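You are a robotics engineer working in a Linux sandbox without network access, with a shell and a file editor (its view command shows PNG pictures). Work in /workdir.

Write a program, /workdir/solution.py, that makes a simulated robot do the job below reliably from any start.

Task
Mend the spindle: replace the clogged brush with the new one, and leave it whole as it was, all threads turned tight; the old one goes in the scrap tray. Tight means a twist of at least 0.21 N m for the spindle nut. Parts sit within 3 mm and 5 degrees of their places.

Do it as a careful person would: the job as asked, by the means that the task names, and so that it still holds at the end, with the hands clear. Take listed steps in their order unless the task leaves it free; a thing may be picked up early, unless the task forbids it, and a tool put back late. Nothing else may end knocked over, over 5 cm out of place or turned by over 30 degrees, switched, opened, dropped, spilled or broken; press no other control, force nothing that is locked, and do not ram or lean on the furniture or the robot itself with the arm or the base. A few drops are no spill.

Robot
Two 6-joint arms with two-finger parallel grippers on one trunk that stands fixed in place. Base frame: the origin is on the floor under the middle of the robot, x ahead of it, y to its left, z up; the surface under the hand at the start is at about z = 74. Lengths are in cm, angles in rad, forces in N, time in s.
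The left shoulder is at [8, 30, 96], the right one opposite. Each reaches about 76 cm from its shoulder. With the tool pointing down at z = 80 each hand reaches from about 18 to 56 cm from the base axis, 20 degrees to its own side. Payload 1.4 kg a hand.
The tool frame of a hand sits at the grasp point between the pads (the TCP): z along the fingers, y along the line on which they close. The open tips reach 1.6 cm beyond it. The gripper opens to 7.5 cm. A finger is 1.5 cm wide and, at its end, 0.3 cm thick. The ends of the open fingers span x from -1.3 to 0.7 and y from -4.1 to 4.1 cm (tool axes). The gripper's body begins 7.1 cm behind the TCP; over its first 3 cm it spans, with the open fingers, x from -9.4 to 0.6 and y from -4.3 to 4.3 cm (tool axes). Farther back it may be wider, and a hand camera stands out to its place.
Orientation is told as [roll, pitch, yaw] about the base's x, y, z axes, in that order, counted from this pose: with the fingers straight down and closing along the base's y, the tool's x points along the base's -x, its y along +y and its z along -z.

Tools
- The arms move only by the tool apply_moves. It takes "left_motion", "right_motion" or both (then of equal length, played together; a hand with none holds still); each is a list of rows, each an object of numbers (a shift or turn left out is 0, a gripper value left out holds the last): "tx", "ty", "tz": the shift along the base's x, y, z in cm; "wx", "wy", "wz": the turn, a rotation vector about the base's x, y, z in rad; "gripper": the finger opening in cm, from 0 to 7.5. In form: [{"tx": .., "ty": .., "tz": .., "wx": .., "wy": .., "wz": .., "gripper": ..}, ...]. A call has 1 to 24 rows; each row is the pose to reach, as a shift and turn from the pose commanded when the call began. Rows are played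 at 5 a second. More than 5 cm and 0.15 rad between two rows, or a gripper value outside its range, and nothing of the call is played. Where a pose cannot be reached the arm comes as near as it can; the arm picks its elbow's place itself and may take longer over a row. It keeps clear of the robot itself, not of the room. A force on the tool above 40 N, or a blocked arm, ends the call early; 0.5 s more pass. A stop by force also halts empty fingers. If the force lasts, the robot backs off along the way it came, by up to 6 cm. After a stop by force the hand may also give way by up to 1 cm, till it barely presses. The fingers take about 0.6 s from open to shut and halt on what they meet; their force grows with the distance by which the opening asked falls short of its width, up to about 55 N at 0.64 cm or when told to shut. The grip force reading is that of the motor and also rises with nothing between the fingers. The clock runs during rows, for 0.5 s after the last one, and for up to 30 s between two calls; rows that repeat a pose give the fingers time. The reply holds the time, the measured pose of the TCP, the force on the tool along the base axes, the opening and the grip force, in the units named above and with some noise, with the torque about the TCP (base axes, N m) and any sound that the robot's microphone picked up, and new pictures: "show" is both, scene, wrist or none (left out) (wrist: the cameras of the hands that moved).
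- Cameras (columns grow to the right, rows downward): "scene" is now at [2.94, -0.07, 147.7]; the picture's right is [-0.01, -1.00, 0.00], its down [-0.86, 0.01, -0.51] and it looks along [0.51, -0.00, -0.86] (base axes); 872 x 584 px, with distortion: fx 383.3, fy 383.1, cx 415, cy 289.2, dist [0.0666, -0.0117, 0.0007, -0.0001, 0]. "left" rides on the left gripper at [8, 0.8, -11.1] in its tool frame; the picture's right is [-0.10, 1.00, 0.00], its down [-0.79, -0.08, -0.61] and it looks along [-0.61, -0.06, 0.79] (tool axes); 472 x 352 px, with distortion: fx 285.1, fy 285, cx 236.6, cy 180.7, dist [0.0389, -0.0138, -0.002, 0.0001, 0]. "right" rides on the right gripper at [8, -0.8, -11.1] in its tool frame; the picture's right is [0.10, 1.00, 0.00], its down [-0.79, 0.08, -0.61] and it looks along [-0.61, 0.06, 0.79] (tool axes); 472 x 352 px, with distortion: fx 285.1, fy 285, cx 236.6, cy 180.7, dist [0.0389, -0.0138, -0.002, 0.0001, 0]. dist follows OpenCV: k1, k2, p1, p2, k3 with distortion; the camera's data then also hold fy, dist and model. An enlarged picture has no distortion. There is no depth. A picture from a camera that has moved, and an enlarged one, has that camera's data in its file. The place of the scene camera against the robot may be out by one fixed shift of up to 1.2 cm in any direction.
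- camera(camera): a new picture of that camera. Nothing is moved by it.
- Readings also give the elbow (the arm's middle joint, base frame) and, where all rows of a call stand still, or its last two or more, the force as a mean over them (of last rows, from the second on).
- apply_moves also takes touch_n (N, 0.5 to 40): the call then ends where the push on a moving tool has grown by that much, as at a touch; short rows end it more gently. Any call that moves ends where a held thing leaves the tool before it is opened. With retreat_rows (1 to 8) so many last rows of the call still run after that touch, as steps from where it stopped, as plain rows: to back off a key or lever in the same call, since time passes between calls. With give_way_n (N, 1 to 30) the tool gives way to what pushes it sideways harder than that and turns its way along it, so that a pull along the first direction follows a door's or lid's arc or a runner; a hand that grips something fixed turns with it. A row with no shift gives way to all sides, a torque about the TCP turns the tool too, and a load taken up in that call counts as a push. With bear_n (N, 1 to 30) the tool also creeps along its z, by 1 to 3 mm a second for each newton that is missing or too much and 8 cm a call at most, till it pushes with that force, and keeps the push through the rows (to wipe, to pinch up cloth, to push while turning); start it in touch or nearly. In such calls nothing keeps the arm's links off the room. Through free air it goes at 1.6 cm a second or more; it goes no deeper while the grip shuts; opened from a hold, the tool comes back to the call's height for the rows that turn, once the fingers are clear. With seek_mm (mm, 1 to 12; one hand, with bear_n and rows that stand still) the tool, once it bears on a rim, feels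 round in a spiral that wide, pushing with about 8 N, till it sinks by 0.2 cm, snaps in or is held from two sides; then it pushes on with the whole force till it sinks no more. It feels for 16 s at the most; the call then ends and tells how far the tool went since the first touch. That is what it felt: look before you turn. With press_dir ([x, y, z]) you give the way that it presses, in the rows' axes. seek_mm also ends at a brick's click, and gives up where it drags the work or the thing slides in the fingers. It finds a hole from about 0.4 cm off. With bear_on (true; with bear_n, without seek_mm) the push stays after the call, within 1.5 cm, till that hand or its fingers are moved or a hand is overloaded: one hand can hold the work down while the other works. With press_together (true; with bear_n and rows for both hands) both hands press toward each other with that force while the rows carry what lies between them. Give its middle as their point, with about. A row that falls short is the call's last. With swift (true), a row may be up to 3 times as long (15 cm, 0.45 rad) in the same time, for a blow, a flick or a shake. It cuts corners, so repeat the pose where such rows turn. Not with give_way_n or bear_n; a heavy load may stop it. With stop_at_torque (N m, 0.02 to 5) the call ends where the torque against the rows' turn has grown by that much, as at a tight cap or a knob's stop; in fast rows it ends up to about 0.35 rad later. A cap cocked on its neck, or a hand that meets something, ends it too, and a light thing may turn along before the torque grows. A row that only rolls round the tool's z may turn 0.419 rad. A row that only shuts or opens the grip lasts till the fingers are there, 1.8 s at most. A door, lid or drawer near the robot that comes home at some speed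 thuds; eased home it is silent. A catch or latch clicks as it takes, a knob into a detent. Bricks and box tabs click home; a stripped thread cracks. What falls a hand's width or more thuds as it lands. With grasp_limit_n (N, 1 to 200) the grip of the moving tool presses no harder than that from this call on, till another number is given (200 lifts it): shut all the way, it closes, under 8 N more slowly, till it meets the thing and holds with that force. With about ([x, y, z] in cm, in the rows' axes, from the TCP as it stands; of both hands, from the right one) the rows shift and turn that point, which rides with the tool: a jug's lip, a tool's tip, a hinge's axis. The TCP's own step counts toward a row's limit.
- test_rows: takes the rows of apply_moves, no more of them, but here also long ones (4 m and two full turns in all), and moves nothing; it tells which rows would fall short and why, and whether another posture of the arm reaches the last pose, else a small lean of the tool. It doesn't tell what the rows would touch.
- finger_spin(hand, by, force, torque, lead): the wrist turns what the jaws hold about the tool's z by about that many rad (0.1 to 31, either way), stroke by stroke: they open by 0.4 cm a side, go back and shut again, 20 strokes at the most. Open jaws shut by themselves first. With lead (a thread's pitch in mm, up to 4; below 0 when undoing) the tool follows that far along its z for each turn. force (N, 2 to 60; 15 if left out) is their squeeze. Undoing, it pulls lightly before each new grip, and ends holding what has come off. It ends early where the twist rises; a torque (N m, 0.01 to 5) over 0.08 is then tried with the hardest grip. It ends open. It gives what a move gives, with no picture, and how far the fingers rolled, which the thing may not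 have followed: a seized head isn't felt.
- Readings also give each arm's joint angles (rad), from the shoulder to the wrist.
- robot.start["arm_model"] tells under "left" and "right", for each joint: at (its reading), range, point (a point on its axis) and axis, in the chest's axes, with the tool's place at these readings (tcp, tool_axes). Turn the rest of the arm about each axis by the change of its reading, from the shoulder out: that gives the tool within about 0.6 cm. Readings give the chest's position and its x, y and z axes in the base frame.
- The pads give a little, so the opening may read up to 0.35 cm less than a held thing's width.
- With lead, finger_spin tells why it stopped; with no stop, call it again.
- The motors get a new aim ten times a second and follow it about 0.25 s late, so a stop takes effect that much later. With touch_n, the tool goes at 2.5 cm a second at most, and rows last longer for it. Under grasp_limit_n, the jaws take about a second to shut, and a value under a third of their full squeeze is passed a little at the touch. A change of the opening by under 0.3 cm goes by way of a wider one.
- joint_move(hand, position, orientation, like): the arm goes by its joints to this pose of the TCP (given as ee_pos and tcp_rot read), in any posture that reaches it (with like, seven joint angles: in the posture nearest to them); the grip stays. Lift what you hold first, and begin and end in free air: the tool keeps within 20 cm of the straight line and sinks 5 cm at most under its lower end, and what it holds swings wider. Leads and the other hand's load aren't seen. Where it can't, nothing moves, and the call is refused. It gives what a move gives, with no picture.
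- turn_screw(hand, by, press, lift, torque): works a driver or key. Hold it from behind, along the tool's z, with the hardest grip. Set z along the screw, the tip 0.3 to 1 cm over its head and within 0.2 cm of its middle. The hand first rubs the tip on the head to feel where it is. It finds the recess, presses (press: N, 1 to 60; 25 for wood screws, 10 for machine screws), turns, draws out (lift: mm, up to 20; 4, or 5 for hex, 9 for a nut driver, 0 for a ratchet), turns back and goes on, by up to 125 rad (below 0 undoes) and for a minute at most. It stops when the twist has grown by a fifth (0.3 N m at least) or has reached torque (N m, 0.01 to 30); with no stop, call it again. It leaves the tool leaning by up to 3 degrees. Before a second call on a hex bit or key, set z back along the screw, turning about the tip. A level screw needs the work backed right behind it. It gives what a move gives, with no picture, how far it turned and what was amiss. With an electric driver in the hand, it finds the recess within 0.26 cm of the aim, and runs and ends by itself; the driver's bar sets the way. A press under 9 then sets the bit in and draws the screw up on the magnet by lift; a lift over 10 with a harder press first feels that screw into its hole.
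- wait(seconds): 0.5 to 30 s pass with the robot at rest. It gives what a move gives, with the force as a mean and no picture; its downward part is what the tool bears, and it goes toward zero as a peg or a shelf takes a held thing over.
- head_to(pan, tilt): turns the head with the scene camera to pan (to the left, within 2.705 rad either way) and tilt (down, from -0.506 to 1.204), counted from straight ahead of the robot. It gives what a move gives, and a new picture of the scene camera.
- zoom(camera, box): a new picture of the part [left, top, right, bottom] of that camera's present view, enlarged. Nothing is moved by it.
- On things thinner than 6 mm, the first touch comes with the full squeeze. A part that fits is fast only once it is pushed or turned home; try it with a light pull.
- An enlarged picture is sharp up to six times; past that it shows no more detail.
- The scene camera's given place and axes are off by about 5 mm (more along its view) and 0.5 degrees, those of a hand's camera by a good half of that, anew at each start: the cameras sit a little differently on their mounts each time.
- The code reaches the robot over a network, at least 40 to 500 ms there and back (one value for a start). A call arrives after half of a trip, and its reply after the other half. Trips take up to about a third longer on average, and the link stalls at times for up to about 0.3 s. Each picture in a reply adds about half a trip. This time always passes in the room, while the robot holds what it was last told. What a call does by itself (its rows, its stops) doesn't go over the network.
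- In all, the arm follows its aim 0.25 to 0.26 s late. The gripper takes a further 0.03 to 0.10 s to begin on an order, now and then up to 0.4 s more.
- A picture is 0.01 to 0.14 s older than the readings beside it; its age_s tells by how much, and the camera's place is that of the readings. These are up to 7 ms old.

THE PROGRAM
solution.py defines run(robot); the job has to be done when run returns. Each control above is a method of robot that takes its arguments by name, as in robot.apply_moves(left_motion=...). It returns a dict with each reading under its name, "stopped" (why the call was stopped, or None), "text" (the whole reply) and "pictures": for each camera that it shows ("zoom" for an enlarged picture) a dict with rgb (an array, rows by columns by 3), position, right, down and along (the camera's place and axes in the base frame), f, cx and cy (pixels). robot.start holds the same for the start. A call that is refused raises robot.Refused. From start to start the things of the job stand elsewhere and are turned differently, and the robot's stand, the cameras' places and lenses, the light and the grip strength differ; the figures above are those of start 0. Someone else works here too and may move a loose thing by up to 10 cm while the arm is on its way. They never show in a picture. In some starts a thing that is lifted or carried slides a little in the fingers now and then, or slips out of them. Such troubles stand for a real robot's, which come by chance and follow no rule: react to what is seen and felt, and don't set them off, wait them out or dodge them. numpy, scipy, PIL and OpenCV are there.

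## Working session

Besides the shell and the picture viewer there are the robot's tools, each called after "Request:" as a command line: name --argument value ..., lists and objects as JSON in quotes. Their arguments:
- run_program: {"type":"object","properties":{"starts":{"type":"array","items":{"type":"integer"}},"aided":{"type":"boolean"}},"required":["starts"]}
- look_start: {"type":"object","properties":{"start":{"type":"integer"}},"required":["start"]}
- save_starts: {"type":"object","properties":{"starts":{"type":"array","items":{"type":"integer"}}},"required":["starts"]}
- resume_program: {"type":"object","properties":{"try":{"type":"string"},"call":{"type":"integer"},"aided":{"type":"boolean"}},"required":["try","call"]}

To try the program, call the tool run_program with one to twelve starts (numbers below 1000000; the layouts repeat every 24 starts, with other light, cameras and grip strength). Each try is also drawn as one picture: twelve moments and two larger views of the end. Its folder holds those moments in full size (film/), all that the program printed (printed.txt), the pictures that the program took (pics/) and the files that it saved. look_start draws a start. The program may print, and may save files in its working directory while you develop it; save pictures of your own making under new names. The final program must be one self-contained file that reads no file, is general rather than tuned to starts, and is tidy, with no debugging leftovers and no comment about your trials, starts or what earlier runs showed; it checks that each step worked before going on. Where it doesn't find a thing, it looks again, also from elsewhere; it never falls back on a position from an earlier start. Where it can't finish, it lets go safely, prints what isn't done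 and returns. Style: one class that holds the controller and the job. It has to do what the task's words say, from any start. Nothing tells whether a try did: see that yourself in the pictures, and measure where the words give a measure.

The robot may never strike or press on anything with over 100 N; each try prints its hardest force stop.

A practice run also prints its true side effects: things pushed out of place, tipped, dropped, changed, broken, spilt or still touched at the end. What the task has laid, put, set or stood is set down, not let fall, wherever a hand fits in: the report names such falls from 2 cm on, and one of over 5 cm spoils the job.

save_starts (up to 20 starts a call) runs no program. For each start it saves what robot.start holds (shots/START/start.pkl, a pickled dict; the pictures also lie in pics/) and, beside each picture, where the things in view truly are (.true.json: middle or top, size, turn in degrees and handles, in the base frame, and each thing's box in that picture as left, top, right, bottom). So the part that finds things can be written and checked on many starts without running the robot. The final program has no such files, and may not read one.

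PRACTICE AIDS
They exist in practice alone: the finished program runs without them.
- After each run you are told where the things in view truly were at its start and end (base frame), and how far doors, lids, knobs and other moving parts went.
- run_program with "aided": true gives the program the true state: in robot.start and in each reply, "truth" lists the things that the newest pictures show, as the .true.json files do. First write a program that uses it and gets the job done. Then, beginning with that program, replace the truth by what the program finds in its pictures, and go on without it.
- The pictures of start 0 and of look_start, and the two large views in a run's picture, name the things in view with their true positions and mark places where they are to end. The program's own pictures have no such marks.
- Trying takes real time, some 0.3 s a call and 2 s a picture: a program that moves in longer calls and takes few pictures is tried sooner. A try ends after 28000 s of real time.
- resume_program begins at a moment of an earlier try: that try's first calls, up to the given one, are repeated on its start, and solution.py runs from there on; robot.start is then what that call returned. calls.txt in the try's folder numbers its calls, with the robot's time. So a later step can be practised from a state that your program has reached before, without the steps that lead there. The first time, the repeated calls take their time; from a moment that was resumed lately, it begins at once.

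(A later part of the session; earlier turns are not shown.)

Request:
run_program --starts '[1,3,6,7,9,13]' --aided true

```text
start 1: the program ran to its end; ended at 94 s after 61 calls; force stops 0; side effects: none; picture: runs/010_start1/film.png
truly, at the start (base frame, cm): new brush middle [33.4, -19.4, 76.0], turned -136.0 degrees; clamp flange middle [44.3, -1.0, 87.7], turned -90.0 degrees; spindle nut middle [44.3, -1.0, 89.1], turned -90.0 degrees; clogged brush middle [44.3, -1.0, 85.2], turned -90.0 degrees; scrap top [30.1, 15.2, 74.4], turned -117.0 degrees; scrap tray middle [30.1, 15.2, 75.6], turned -117.0 degrees; brass thumb nut middle [38.5, 51.5, 74.8], turned -90.0 degrees; brass thumb nut middle [45.1, 51.5, 74.8], turned -90.0 degrees; finger pad middle [30.8, 53.4, 75.5], turned -90.0 degrees; leaflet middle [65.3, 4.3, 87.3], turned -88.0 degrees
truly, at the end (base frame, cm): new brush middle [33.4, -19.4, 76.0], turned -136.0 degrees; clamp flange middle [44.3, -1.0, 87.7], turned -90.0 degrees; spindle nut middle [44.3, -1.0, 89.1], turned -108.0 degrees; clogged brush middle [44.3, -1.0, 85.2], turned -90.0 degrees; scrap top [30.1, 15.2, 74.4], turned -117.0 degrees; leaflet middle [65.3, 4.3, 87.3], turned -88.0 degrees; finger pad middle [30.8, 53.4, 75.5], turned -90.0 degrees; scrap tray middle [30.1, 15.2, 75.6], turned -117.0 degrees; brass thumb nut middle [38.5, 51.5, 74.8], turned -90.0 degrees; brass thumb nut middle [45.1, 51.5, 74.8], turned -90.0 degrees; gripper finger middle [30.8, 63.9, 78.0], turned -90.0 degrees; gripper finger middle [30.8, 82.1, 78.0], turned 90.0 degrees
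1.0, 89.1], -83.0) t 74.2 tip [-0.07  0.1  14.85] rot [-0.028, -0.255, 0.805] F [0.4, -1.7, 0.2] T [0.15, 0.18, 0.13] w 2.68 55.3
  #48 turn -0.06 ([44.3, -1.0, 89.1], -86.0) t 75.8 tip [-0.04  0.06 14.84] rot [-0.026, -0.255, 0.749] F [-0.7, -1.3, -1.0] T [0.11, 0.15, 0.1] w 2.68 56.2
  #49 turn -0.06 ([44.3, -1.0, 89.1], -89.0) t 77.4 tip [-0.06  0.07 14.83] rot [-0.022, -0.257, 0.688] F [-0.9, -3.3, -0.3] T [0.2, 0.09, 0.15] w 2.68 55.5
  #50 turn -0.06 ([44.3, -1.0, 89.1], -92.0) t 78.9 tip [-0.09  0.04 14.85] rot [-0.021, -0.256, 0.633] F [1.7, 0.5, 0.2] T [0.13, 0.11, 0.2] w 2.68 56.2
  #51 turn -0.06 ([44.3, -1.0, 89.1], -95.0) t 80.4 tip [ 0.03 -0.07 14.88] rot [-0.017, -0.262, 0.576] F [7.1, 5.1, 1.9] T [-0.01, 0.08, 0.17] w 2.68 56.0
  #52 turn -0.06 ([44.3, -1.0, 89.1], -98.0) t 82.0 tip [-0.06  0.01 14.83] rot [-0.016, -0.257, 0.525] F [-3.0, -2.8, -0.3] T [0.22, -0.04, 0.3] w 2.68 55.5
  #53 turn -0.06 ([44.3, -1.0, 89.1], -102.0) t 83.5 tip [-0.03 -0.01 14.85] rot [-0.012, -0.258, 0.469] F [1.7, -0.4, 1.2] T [0.17, 0.06, 0.4] w 2.68 56.4
  #54 turn -0.06 ([44.3, -1.0, 89.1], -104.0) t 85.1 tip [-0.03 -0.03 14.84] rot [-0.011, -0.258, 0.423] F [2.2, 0.4, 2.0] T [0.1, 0.03, 0.48] w 2.68 56.1
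  #55 turn -0.06 ([44.3, -1.0, 89.1], -107.0) t 86.7 tip [-0.07 -0.03 14.84] rot [-0.01, -0.26, 0.37] F [-1.0, -3.2, 0.2] T [0.17, 0.02, 0.6] w 2.68 56.1
  #56 turn -0.06 ([44.3, -1.0, 89.1], -107.0) t 88.2 tip [ 0.01  0.01 14.82] rot [-0.009, -0.266, 0.3] F [-1.4, -2.8, 0.2] T [0.16, 0.06, 0.53] w 2.69 56.4
  #57 turn -0.06 ([44.3, -1.0, 89.1], -107.0) t 89.7 tip [ 0.08 -0.01 14.83] rot [-0.007, -0.264, 0.242] F [-2.5, -3.6, 0.9] T [0.27, 0.08, 0.54] w 2.69 56.4
  #58 turn -0.06 ([44.3, -1.0, 89.1], -108.0) t 91.3 tip [ 0.14 -0.04 14.82] rot [-0.003, -0.265, 0.187] F [-0.4, -2.7, -1.1] T [0.19, 0.05, 0.55] w 2.69 56.2
  #59 {'name': 'spindle nut', 'centre': [44.3, -1.0, 89.1], 'size': [2.8, 2.8, 1.6], 'yaw': -108.0, 'tilt': 0, 'foot_top_z': [88.3, 89.9]} t 91.3 tip [ 0.14 -0.04 14.82] rot [-0.003, -0.265, 0.187] F [-0.4, -2.7, -1.1] T [0.19, 0.05, 0.55] w 2.69 56.2
  #60 open t 93.2 tip [ 0.04  0.14 15.  ] rot [0.005, -0.262, 0.132] F [-0.2, 0.3, 0.9] T [0.02, 0.01, 0.1] w 7.51 0.1
  #61 {'name': 'spindle nut', 'centre': [44.3, -1.0, 89.1], 'size': [2.8, 2.8, 1.6], 'yaw': -108.0, 'tilt': 0, 'foot_top_z': [88.3, 89.9]} t 93.2 tip [ 0.04  0.14 15.  ] rot [0.005, -0.262, 0.132] F [-0.2, 0.3, 0.9] T [0.02, 0.01, 0.1] w 7.51 0.1
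DEV real 135 s cpu 6 s calls 61

start 3: the program ran to its end; ended at 108 s after 59 calls; force stops 0; side effects: none; picture: runs/010_start3/film.png
truly, at the start (base frame, cm): new brush middle [47.4, -21.3, 76.0], turned 13.0 degrees; clamp flange middle [39.3, -11.0, 87.7], turned -90.0 degrees; spindle nut middle [39.3, -11.0, 89.1], turned -90.0 degrees; clogged brush middle [39.3, -11.0, 85.2], turned -90.0 degrees; scrap top [33.9, 11.5, 74.4], turned -117.0 degrees; brass thumb nut middle [40.1, 41.5, 74.8], turned -90.0 degrees; brass thumb nut middle [33.5, 41.5, 74.8], turned -90.0 degrees; finger pad middle [25.8, 43.4, 75.5], turned -90.0 degrees; scrap tray middle [33.9, 11.5, 75.6], turned -117.0 degrees; leaflet middle [65.0, -23.4, 87.3], turned -90.0 degrees; gripper finger middle [25.8, 53.9, 78.0], turned -90.0 degrees; leaflet middle [67.2, 63.0, 87.3], turned -90.0 degrees; gripper finger middle [25.8, 72.1, 78.0], turned 90.0 degrees
truly, at the end (base frame, cm): new brush middle [47.4, -21.3, 76.0], turned 13.0 degrees; clamp flange middle [39.3, -11.0, 87.7], turned -90.0 degrees; spindle nut middle [39.3, -11.0, 89.1], turned -106.0 degrees; clogged brush middle [39.3, -11.0, 85.2], turned -90.0 degrees; scrap top [33.9, 11.5, 74.4], turned -117.0 degrees; finger pad middle [25.8, 43.4, 75.5], turned -90.0 degrees; brass thumb nut middle [33.5, 41.5, 74.8], turned -90.0 degrees; gripper finger middle [25.8, 53.9, 78.0], turned -90.0 degrees; brass thumb nut middle [40.1, 41.5, 74.8], turned -90.0 degrees; scrap tray middle [33.9, 11.5, 75.6], turned -117.0 degrees; leaflet middle [65.0, -23.4, 87.3], turned -90.0 degrees; gripper finger middle [25.8, 72.1, 78.0], turned 90.0 degrees
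84.8 tip [ 0.05 -0.01 14.89] rot [-0.031, -0.324, 0.691] F [0.4, -0.8, -0.3] T [0.03, 0.08, 0.12] w 2.71 55.1
  #46 turn -0.06 ([39.3, -11.0, 89.1], -85.0) t 86.6 tip [ 0.06 -0.02 14.9 ] rot [-0.025, -0.328, 0.635] F [2.5, 1.4, 0.9] T [-0.01, 0.15, 0.14] w 2.71 54.6
  #47 turn -0.06 ([39.3, -11.0, 89.1], -88.0) t 88.5 tip [ 0.07 -0.05 14.89] rot [-0.016, -0.328, 0.574] F [0.2, -0.5, 0.7] T [0.02, 0.04, 0.16] w 2.71 55.2
  #48 turn -0.06 ([39.3, -11.0, 89.1], -91.0) t 90.3 tip [ 0.07 -0.05 14.89] rot [-0.011, -0.328, 0.52] F [-0.2, 0.0, -0.3] T [0.1, -0.03, 0.23] w 2.71 55.1
  #49 turn -0.06 ([39.3, -11.0, 89.1], -95.0) t 92.1 tip [ 0.07 -0.06 14.87] rot [-0.005, -0.328, 0.459] F [-3.0, -2.0, 0.3] T [0.09, -0.14, 0.24] w 2.71 55.1
  #50 turn -0.06 ([39.3, -11.0, 89.1], -97.0) t 93.9 tip [ 0.1  -0.09 14.9 ] rot [0.002, -0.328, 0.412] F [0.2, -0.6, -0.5] T [0.01, -0.02, 0.32] w 2.71 54.8
  #51 turn -0.06 ([39.3, -11.0, 89.1], -100.0) t 95.7 tip [ 0.09 -0.08 14.88] rot [0.007, -0.328, 0.358] F [-0.3, -1.3, -0.3] T [0.15, -0.01, 0.4] w 2.71 55.0
  #52 turn -0.06 ([39.3, -11.0, 89.1], -103.0) t 97.6 tip [ 0.08 -0.08 14.86] rot [0.012, -0.327, 0.304] F [-0.1, -0.9, 0.2] T [0.24, -0.03, 0.44] w 2.71 55.3
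  #53 turn -0.06 ([39.3, -11.0, 89.1], -105.0) t 99.4 tip [ 0.09 -0.07 14.86] rot [0.017, -0.327, 0.243] F [-0.3, -0.9, -0.2] T [0.1, -0.02, 0.49] w 2.7 54.5
  #54 turn -0.06 ([39.3, -11.0, 89.1], -105.0) t 101.2 tip [ 0.15 -0.04 14.91] rot [0.026, -0.328, 0.168] F [0.5, -1.0, 0.4] T [0.1, 0.03, 0.35] w 2.67 54.6
  #55 turn -0.06 ([39.3, -11.0, 89.1], -106.0) t 103.0 tip [ 0.2  -0.04 14.91] rot [0.035, -0.323, 0.098] F [-0.4, -1.2, -1.0] T [0.12, -0.01, 0.31] w 2.62 55.1
  #56 turn -0.06 ([39.3, -11.0, 89.1], -106.0) t 104.8 tip [ 0.29 -0.04 14.91] rot [0.04, -0.326, 0.04] F [1.5, 0.4, 1.5] T [0.07, 0.07, 0.31] w 2.62 54.8
  #57 {'name': 'spindle nut', 'centre': [39.3, -11.0, 89.1], 'size': [2.8, 2.8, 1.6], 'yaw': -106.0, 'tilt': 0, 'foot_top_z': [88.3, 89.9]} t 104.8 tip [ 0.29 -0.04 14.91] rot [0.04, -0.326, 0.04] F [1.5, 0.4, 1.5] T [0.07, 0.07, 0.31] w 2.62 54.8
  #58 open t 107.3 tip [ 0.05 -0.04 14.88] rot [0.045, -0.317, 0.005] F [0.4, 0.5, -0.7] T [-0.02, 0.03, 0.04] w 7.45 0.2
  #59 {'name': 'spindle nut', 'centre': [39.3, -11.0, 89.1], 'size': [2.8, 2.8, 1.6], 'yaw': -106.0, 'tilt': 0, 'foot_top_z': [88.3, 89.9]} t 107.3 tip [ 0.05 -0.04 14.88] rot [0.045, -0.317, 0.005] F [0.4, 0.5, -0.7] T [-0.02, 0.03, 0.04] w 7.45 0.2
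DEV real 145 s cpu 6 s calls 59

start 6: the program ran to its end; ended at 85 s after 59 calls; force stops 0; side effects: none; picture: runs/010_start6/film.png
truly, at the start (base frame, cm): new brush middle [39.4, -11.8, 76.0], turned -140.0 degrees; clamp flange middle [39.3, 4.0, 87.7], turned -90.0 degrees; spindle nut middle [39.3, 4.0, 89.1], turned -90.0 degrees; clogged brush middle [39.3, 4.0, 85.2], turned -90.0 degrees; scrap top [38.3, 20.2, 74.4], turned -71.0 degrees; scrap tray middle [38.3, 20.2, 75.6], turned -71.0 degrees; brass thumb nut middle [40.1, 56.5, 74.8], turned -90.0 degrees; leaflet middle [62.9, 6.0, 87.3], turned -104.0 degrees; gripper finger middle [25.8, 68.9, 78.0], turned -90.0 degrees
truly, at the end (base frame, cm): new brush middle [39.4, -11.8, 76.0], turned -140.0 degrees; clamp flange middle [39.3, 4.0, 87.7], turned -90.0 degrees; spindle nut middle [39.3, 4.0, 89.1], turned -107.0 degrees; clogged brush middle [39.3, 4.0, 85.2], turned -90.0 degrees; scrap top [38.3, 20.2, 74.4], turned -71.0 degrees; scrap tray middle [38.3, 20.2, 75.6], turned -71.0 degrees; leaflet middle [62.9, 6.0, 87.3], turned -104.0 degrees
, -81.0) t 66.6 tip [-0.01 -0.04 14.76] rot [0.028, -0.283, -0.571] F [1.2, -1.0, 0.4] T [0.04, 0.13, 0.11] w 2.66 59.3
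  #46 turn -0.06 ([39.3, 4.0, 89.1], -85.0) t 68.1 tip [-0.    0.01 14.79] rot [0.029, -0.283, -0.628] F [-2.0, 0.0, 0.8] T [0.37, -0.17, 0.16] w 2.66 59.1
  #47 turn -0.06 ([39.3, 4.0, 89.1], -88.0) t 69.7 tip [ 0.    0.   14.78] rot [0.037, -0.283, -0.693] F [-1.0, -0.8, 0.3] T [0.33, -0.14, 0.21] w 2.66 59.2
  #48 turn -0.06 ([39.3, 4.0, 89.1], -91.0) t 71.1 tip [ 0.01 -0.02 14.77] rot [0.04, -0.281, -0.752] F [-0.7, -1.4, 0.7] T [0.38, -0.23, 0.19] w 2.66 59.5
  #49 turn -0.06 ([39.3, 4.0, 89.1], -94.0) t 72.6 tip [-0.01 -0.02 14.77] rot [0.042, -0.279, -0.803] F [-0.9, -1.1, -0.3] T [0.24, -0.19, 0.2] w 2.66 58.8
  #50 turn -0.06 ([39.3, 4.0, 89.1], -94.0) t 74.1 tip [-0.07  0.03 14.79] rot [0.047, -0.274, -0.871] F [-0.2, -2.0, 0.3] T [0.16, -0.11, 0.2] w 2.65 59.0
  #51 turn -0.06 ([39.3, 4.0, 89.1], -96.0) t 75.5 tip [-0.09  0.01 14.79] rot [0.051, -0.273, -0.92] F [0.6, -2.4, 0.9] T [0.22, -0.08, 0.24] w 2.65 59.1
  #52 turn -0.06 ([39.3, 4.0, 89.1], -98.0) t 77.0 tip [-0.09  0.03 14.78] rot [0.051, -0.271, -0.979] F [-1.2, -0.6, -0.9] T [0.15, -0.08, 0.34] w 2.64 59.4
  #53 turn -0.06 ([39.3, 4.0, 89.1], -100.0) t 78.5 tip [-0.1  -0.   14.77] rot [0.054, -0.269, -1.026] F [-0.5, 0.1, 0.3] T [0.05, -0.11, 0.38] w 2.64 59.4
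  #54 turn -0.06 ([39.3, 4.0, 89.1], -102.0) t 79.9 tip [-0.09  0.01 14.77] rot [0.056, -0.269, -1.084] F [-2.5, -0.9, 0.7] T [0.04, -0.16, 0.41] w 2.64 58.8
  #55 turn -0.06 ([39.3, 4.0, 89.1], -104.0) t 81.4 tip [-0.14 -0.04 14.77] rot [0.057, -0.267, -1.138] F [-2.1, 0.6, -0.1] T [-0.03, 0.08, 0.48] w 2.64 59.6
  #56 turn -0.06 ([39.3, 4.0, 89.1], -107.0) t 82.8 tip [-0.11  0.02 14.76] rot [0.059, -0.265, -1.192] F [-1.5, 1.3, -0.5] T [0.04, 0.11, 0.58] w 2.65 59.3
  #57 {'name': 'spindle nut', 'centre': [39.3, 4.0, 89.1], 'size': [2.8, 2.8, 1.6], 'yaw': -107.0, 'tilt': 0, 'foot_top_z': [88.3, 89.9]} t 82.8 tip [-0.11  0.02 14.76] rot [0.059, -0.265, -1.192] F [-1.5, 1.3, -0.5] T [0.04, 0.11, 0.58] w 2.65 59.3
  #58 open t 84.5 tip [ 0.14  0.09 14.92] rot [0.075, -0.262, -1.253] F [-0.1, -0.1, 0.2] T [0.01, -0.01, 0.04] w 7.46 0.1
  #59 {'name': 'spindle nut', 'centre': [39.3, 4.0, 89.1], 'size': [2.8, 2.8, 1.6], 'yaw': -107.0, 'tilt': 0, 'foot_top_z': [88.3, 89.9]} t 84.5 tip [ 0.14  0.09 14.92] rot [0.075, -0.262, -1.253] F [-0.1, -0.1, 0.2] T [0.01, -0.01, 0.04] w 7.46 0.1
DEV real 128 s cpu 6 s calls 59

start 7: the program ran to its end; ended at 81 s after 59 calls; force stops 0; side effects: none; picture: runs/010_start7/film.png
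truly, at the start (base frame, cm): new brush middle [42.4, -16.3, 76.0], turned -101.0 degrees; clamp flange middle [39.3, 4.0, 87.7], turned -90.0 degrees; spindle nut middle [39.3, 4.0, 89.1], turned -90.0 degrees; clogged brush middle [39.3, 4.0, 85.2], turned -90.0 degrees; scrap top [24.5, 19.7, 74.4], turned -64.0 degrees; scrap tray middle [24.5, 19.7, 75.6], turned -64.0 degrees; leaflet middle [57.6, 14.0, 87.3], turned -83.0 degrees; gripper finger middle [25.8, 68.9, 78.0], turned -90.0 degrees
truly, at the end (base frame, cm): new brush middle [42.4, -16.3, 76.0], turned -101.0 degrees; clamp flange middle [39.3, 4.0, 87.7], turned -90.0 degrees; spindle nut middle [39.3, 4.0, 89.1], turned -107.0 degrees; clogged brush middle [39.3, 4.0, 85.2], turned -90.0 degrees; scrap top [24.5, 19.7, 74.4], turned -64.0 degrees; leaflet middle [57.6, 14.0, 87.3], turned -83.0 degrees; scrap tray middle [24.5, 19.7, 75.6], turned -64.0 degrees
89.1], -81.0) t 63.6 tip [-0.05  0.08 14.68] rot [-0.023, -0.171, -0.541] F [0.0, 0.1, -0.9] T [0.3, 0.03, 0.12] w 2.67 53.0
  #46 turn -0.06 ([39.3, 4.0, 89.1], -85.0) t 65.0 tip [-0.05  0.06 14.68] rot [-0.024, -0.173, -0.6] F [-2.1, -0.3, 0.1] T [0.23, -0.13, 0.1] w 2.67 52.8
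  #47 turn -0.06 ([39.3, 4.0, 89.1], -88.0) t 66.4 tip [-0.08  0.03 14.68] rot [-0.026, -0.175, -0.658] F [1.0, -0.2, 1.0] T [0.03, 0.06, 0.22] w 2.67 53.4
  #48 turn -0.06 ([39.3, 4.0, 89.1], -89.0) t 67.8 tip [-0.09  0.04 14.68] rot [-0.026, -0.175, -0.717] F [0.9, -1.7, -0.5] T [0.1, -0.08, 0.15] w 2.67 52.9
  #49 turn -0.06 ([39.3, 4.0, 89.1], -91.0) t 69.2 tip [-0.09  0.05 14.67] rot [-0.03, -0.18, -0.775] F [-2.3, 0.6, -0.1] T [-0.01, -0.08, 0.21] w 2.64 53.1
  #50 turn -0.06 ([39.3, 4.0, 89.1], -94.0) t 70.7 tip [-0.09  0.08 14.71] rot [-0.033, -0.182, -0.829] F [-2.7, 2.2, -0.4] T [-0.14, 0.01, 0.21] w 2.64 52.8
  #51 turn -0.06 ([39.3, 4.0, 89.1], -96.0) t 72.0 tip [-0.1   0.08 14.72] rot [-0.035, -0.182, -0.88] F [-2.4, 0.9, 0.2] T [-0.06, 0.07, 0.25] w 2.64 52.8
  #52 turn -0.06 ([39.3, 4.0, 89.1], -98.0) t 73.5 tip [-0.1  0.1 14.7] rot [-0.038, -0.18, -0.938] F [-1.0, -0.2, -0.4] T [0.03, 0.0, 0.32] w 2.63 53.2
  #53 turn -0.06 ([39.3, 4.0, 89.1], -101.0) t 74.9 tip [-0.12  0.06 14.71] rot [-0.038, -0.185, -0.988] F [0.5, -0.7, 0.1] T [0.0, 0.14, 0.42] w 2.63 53.0
  #54 turn -0.06 ([39.3, 4.0, 89.1], -103.0) t 76.3 tip [-0.11  0.09 14.71] rot [-0.042, -0.187, -1.042] F [-1.2, 1.1, 0.1] T [-0.04, 0.08, 0.49] w 2.63 52.7
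  #55 turn -0.06 ([39.3, 4.0, 89.1], -105.0) t 77.7 tip [-0.13  0.09 14.7 ] rot [-0.044, -0.19, -1.091] F [-1.1, -0.6, 0.3] T [0.01, 0.03, 0.49] w 2.63 53.2
  #56 turn -0.06 ([39.3, 4.0, 89.1], -107.0) t 79.1 tip [-0.12  0.12 14.72] rot [-0.047, -0.192, -1.145] F [-1.6, 0.0, 0.9] T [0.13, 0.04, 0.56] w 2.64 53.1
  #57 {'name': 'spindle nut', 'centre': [39.3, 4.0, 89.1], 'size': [2.8, 2.8, 1.6], 'yaw': -107.0, 'tilt': 0, 'foot_top_z': [88.3, 89.9]} t 79.1 tip [-0.12  0.12 14.72] rot [-0.047, -0.192, -1.145] F [-1.6, 0.0, 0.9] T [0.13, 0.04, 0.56] w 2.64 53.1
  #58 open t 81.0 tip [ 0.1   0.13 14.77] rot [-0.042, -0.199, -1.203] F [-0.4, -0.5, -0.2] T [-0.03, 0.0, 0.03] w 7.5 0.0
  #59 {'name': 'spindle nut', 'centre': [39.3, 4.0, 89.1], 'size': [2.8, 2.8, 1.6], 'yaw': -107.0, 'tilt': 0, 'foot_top_z': [88.3, 89.9]} t 81.0 tip [ 0.1   0.13 14.77] rot [-0.042, -0.199, -1.203] F [-0.4, -0.5, -0.2] T [-0.03, 0.0, 0.03] w 7.5 0.0
DEV real 130 s cpu 6 s calls 59

start 9: the program ran to its end; ended at 91 s after 60 calls; force stops 0; side effects: none; picture: runs/010_start9/film.png
truly, at the start (base frame, cm): new brush middle [41.0, -9.8, 76.0], turned 13.0 degrees; clamp flange middle [49.3, 9.0, 87.7], turned -90.0 degrees; spindle nut middle [49.3, 9.0, 89.1], turned -90.0 degrees; clogged brush middle [49.3, 9.0, 85.2], turned -90.0 degrees; scrap top [37.0, 26.7, 74.4], turned -91.0 degrees; scrap tray middle [37.0, 26.7, 75.6], turned -91.0 degrees; leaflet middle [67.7, 13.8, 87.3], turned -94.0 degrees
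truly, at the end (base frame, cm): new brush middle [41.0, -9.8, 76.0], turned 13.0 degrees; clamp flange middle [49.3, 9.0, 87.7], turned -90.0 degrees; spindle nut middle [49.3, 9.0, 89.1], turned -110.0 degrees; clogged brush middle [49.3, 9.0, 85.2], turned -90.0 degrees; scrap top [37.0, 26.7, 74.4], turned -91.0 degrees; leaflet middle [67.7, 13.8, 87.3], turned -94.0 degrees; scrap tray middle [37.0, 26.7, 75.6], turned -91.0 degrees
.0) t 71.9 tip [-0.02  0.05 14.79] rot [0.035, -0.234, -0.293] F [-2.8, 0.9, -0.5] T [0.16, -0.13, 0.14] w 2.68 58.6
  #47 turn -0.06 ([49.3, 9.0, 89.1], -86.0) t 73.5 tip [ 0.01  0.08 14.8 ] rot [0.035, -0.23, -0.354] F [0.5, -0.4, 0.2] T [0.26, -0.12, 0.13] w 2.68 58.8
  #48 turn -0.06 ([49.3, 9.0, 89.1], -89.0) t 75.2 tip [-0.05 -0.1  14.86] rot [0.039, -0.227, -0.41] F [10.0, -5.0, 3.7] T [0.12, 0.23, 0.07] w 2.68 59.1
  #49 turn -0.06 ([49.3, 9.0, 89.1], -92.0) t 76.7 tip [ 0.    0.06 14.8 ] rot [0.038, -0.229, -0.466] F [2.7, -0.6, 1.1] T [0.09, 0.09, 0.18] w 2.68 59.1
  #50 turn -0.06 ([49.3, 9.0, 89.1], -95.0) t 78.3 tip [-0.01  0.06 14.8 ] rot [0.039, -0.223, -0.515] F [-0.1, -0.6, 0.4] T [0.14, -0.14, 0.26] w 2.68 58.5
  #51 turn -0.06 ([49.3, 9.0, 89.1], -98.0) t 79.8 tip [ 0.    0.04 14.81] rot [0.038, -0.22, -0.571] F [-2.1, -0.2, -0.5] T [0.14, -0.13, 0.32] w 2.68 58.8
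  #52 turn -0.06 ([49.3, 9.0, 89.1], -101.0) t 81.4 tip [-0.01  0.03 14.81] rot [0.038, -0.218, -0.623] F [-1.4, -0.6, 0.3] T [0.13, -0.25, 0.36] w 2.68 59.0
  #53 turn -0.06 ([49.3, 9.0, 89.1], -104.0) t 82.9 tip [-0.04 -0.04 14.82] rot [0.038, -0.216, -0.67] F [-1.6, -1.3, 0.8] T [0.06, -0.06, 0.47] w 2.68 59.0
  #54 turn -0.06 ([49.3, 9.0, 89.1], -106.0) t 84.5 tip [-0.07 -0.1  14.8 ] rot [0.038, -0.217, -0.724] F [-4.4, 0.5, -0.3] T [-0.03, 0.06, 0.59] w 2.68 58.9
  #55 turn -0.06 ([49.3, 9.0, 89.1], -109.0) t 86.0 tip [-0.02 -0.04 14.85] rot [0.037, -0.217, -0.78] F [2.8, -2.0, 0.3] T [0.11, -0.02, 0.67] w 2.68 59.1
  #56 turn -0.06 ([49.3, 9.0, 89.1], -109.0) t 87.6 tip [-0.01 -0.11 14.79] rot [0.036, -0.213, -0.843] F [-2.9, -0.3, -0.7] T [0.11, -0.05, 0.58] w 2.68 59.0
  #57 turn -0.06 ([49.3, 9.0, 89.1], -109.0) t 89.1 tip [ 0.03 -0.15 14.82] rot [0.037, -0.213, -0.902] F [-2.8, -0.4, 0.3] T [0.07, -0.13, 0.57] w 2.67 59.4
  #58 {'name': 'spindle nut', 'centre': [49.3, 9.0, 89.1], 'size': [2.8, 2.8, 1.6], 'yaw': -109.0, 'tilt': 0, 'foot_top_z': [88.3, 89.9]} t 89.1 tip [ 0.03 -0.15 14.82] rot [0.037, -0.213, -0.902] F [-2.8, -0.4, 0.3] T [0.07, -0.13, 0.57] w 2.67 59.4
  #59 open t 91.0 tip [-0.07  0.05 14.67] rot [0.042, -0.202, -0.967] F [1.0, -1.0, -0.6] T [-0.07, -0.01, 0.02] w 7.47 0.1
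  #60 {'name': 'spindle nut', 'centre': [49.3, 9.0, 89.1], 'size': [2.8, 2.8, 1.6], 'yaw': -110.0, 'tilt': 0, 'foot_top_z': [88.3, 89.9]} t 91.0 tip [-0.07  0.05 14.67] rot [0.042, -0.202, -0.967] F [1.0, -1.0, -0.6] T [-0.07, -0.01, 0.02] w 7.47 0.1
DEV real 128 s cpu 6 s calls 60

start 13: the program ran to its end; ended at 92 s after 59 calls; force stops 0; side effects: none; picture: runs/010_start13/film.png
truly, at the start (base frame, cm): new brush middle [33.5, -20.4, 76.0], turned -68.0 degrees; clamp flange middle [39.3, -6.0, 87.7], turned -90.0 degrees; spindle nut middle [39.3, -6.0, 89.1], turned -90.0 degrees; clogged brush middle [39.3, -6.0, 85.2], turned -90.0 degrees; scrap top [33.5, 14.3, 74.4], turned -72.0 degrees; brass thumb nut middle [40.1, 46.5, 74.8], turned -90.0 degrees; scrap tray middle [33.5, 14.3, 75.6], turned -72.0 degrees; brass thumb nut middle [33.5, 46.5, 74.8], turned -90.0 degrees; leaflet middle [57.7, -14.6, 87.3], turned -94.0 degrees; finger pad middle [25.8, 48.4, 75.5], turned -90.0 degrees
truly, at the end (base frame, cm): new brush middle [33.5, -20.4, 76.0], turned -68.0 degrees; clamp flange middle [39.3, -6.0, 87.7], turned -90.0 degrees; spindle nut middle [39.3, -6.0, 89.1], turned -108.0 degrees; clogged brush middle [39.3, -6.0, 85.2], turned -90.0 degrees; scrap top [33.5, 14.3, 74.4], turned -72.0 degrees; leaflet middle [57.7, -14.6, 87.3], turned -94.0 degrees; finger pad middle [25.8, 48.4, 75.5], turned -90.0 degrees; brass thumb nut middle [33.5, 46.5, 74.8], turned -90.0 degrees; scrap tray middle [33.5, 14.3, 75.6], turned -72.0 degrees; brass thumb nut middle [40.1, 46.5, 74.8], turned -90.0 degrees; gripper finger middle [25.8, 58.9, 78.0], turned -90.0 degrees; gripper finger middle [25.8,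 77.1, 78.0], turned 90.0 degrees
.0, 89.1], -82.0) t 72.3 tip [-0.14 -0.06 14.8 ] rot [0.004, -0.192, 0.804] F [0.1, 0.3, 0.1] T [0.11, 0.04, 0.12] w 2.68 58.3
  #46 turn -0.06 ([39.3, -6.0, 89.1], -86.0) t 73.9 tip [-0.15 -0.05 14.8 ] rot [0.002, -0.188, 0.74] F [-2.3, -1.8, 0.5] T [0.15, -0.03, 0.11] w 2.68 57.8
  #47 turn -0.06 ([39.3, -6.0, 89.1], -89.0) t 75.4 tip [-0.13 -0.09 14.78] rot [0.0, -0.187, 0.684] F [-3.9, -2.6, -0.4] T [0.13, 0.02, 0.13] w 2.68 58.2
  #48 turn -0.06 ([39.3, -6.0, 89.1], -92.0) t 77.0 tip [-0.21 -0.02 14.79] rot [0.0, -0.187, 0.63] F [1.6, 0.6, 0.8] T [0.14, 0.1, 0.17] w 2.68 58.4
  #49 turn -0.06 ([39.3, -6.0, 89.1], -95.0) t 78.5 tip [-0.19 -0.03 14.79] rot [-0.002, -0.189, 0.576] F [0.7, -0.4, 0.8] T [0.09, 0.04, 0.2] w 2.68 57.6
  #50 turn -0.06 ([39.3, -6.0, 89.1], -98.0) t 80.1 tip [-0.19 -0.05 14.79] rot [-0.004, -0.188, 0.522] F [-0.5, -1.5, -1.3] T [0.2, 0.01, 0.32] w 2.68 58.0
  #51 turn -0.06 ([39.3, -6.0, 89.1], -101.0) t 81.7 tip [-0.16 -0.09 14.77] rot [-0.005, -0.188, 0.469] F [-5.6, -4.9, 0.0] T [0.34, -0.1, 0.32] w 2.68 57.8
  #52 turn -0.06 ([39.3, -6.0, 89.1], -104.0) t 83.2 tip [-0.18 -0.05 14.81] rot [-0.005, -0.188, 0.422] F [-1.4, -2.7, 0.1] T [0.23, 0.08, 0.44] w 2.68 57.8
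  #53 turn -0.06 ([39.3, -6.0, 89.1], -107.0) t 84.8 tip [-0.2  -0.03 14.82] rot [-0.007, -0.189, 0.372] F [-0.8, -3.3, 0.9] T [0.22, 0.02, 0.58] w 2.68 58.4
  #54 turn -0.06 ([39.3, -6.0, 89.1], -107.0) t 86.4 tip [-0.22 -0.08 14.8 ] rot [-0.008, -0.187, 0.315] F [-1.0, -2.7, 0.7] T [0.07, -0.02, 0.52] w 2.69 58.0
  #55 turn -0.06 ([39.3, -6.0, 89.1], -107.0) t 88.0 tip [-0.34 -0.06 14.79] rot [-0.01, -0.185, 0.244] F [-1.6, -2.7, 0.6] T [0.06, 0.03, 0.47] w 2.7 58.0
  #56 turn -0.06 ([39.3, -6.0, 89.1], -108.0) t 89.6 tip [-0.32 -0.06 14.79] rot [-0.01, -0.185, 0.171] F [-1.5, -2.5, 1.3] T [0.3, 0.01, 0.34] w 2.69 58.0
  #57 {'name': 'spindle nut', 'centre': [39.3, -6.0, 89.1], 'size': [2.8, 2.8, 1.6], 'yaw': -108.0, 'tilt': 0, 'foot_top_z': [88.3, 89.9]} t 89.6 tip [-0.32 -0.06 14.79] rot [-0.01, -0.185, 0.171] F [-1.5, -2.5, 1.3] T [0.3, 0.01, 0.34] w 2.69 58.0
  #58 open t 91.3 tip [-0.21  0.08 14.8 ] rot [-0.007, -0.187, 0.133] F [-0.5, -0.9, -0.7] T [0.03, 0.03, 0.05] w 7.47 0.0
  #59 {'name': 'spindle nut', 'centre': [39.3, -6.0, 89.1], 'size': [2.8, 2.8, 1.6], 'yaw': -108.0, 'tilt': 0, 'foot_top_z': [88.3, 89.9]} t 91.3 tip [-0.21  0.08 14.8 ] rot [-0.007, -0.187, 0.133] F [-0.5, -0.9, -0.7] T [0.03, 0.03, 0.05] w 7.47 0.0
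DEV real 134 s cpu 6 s calls 59
```

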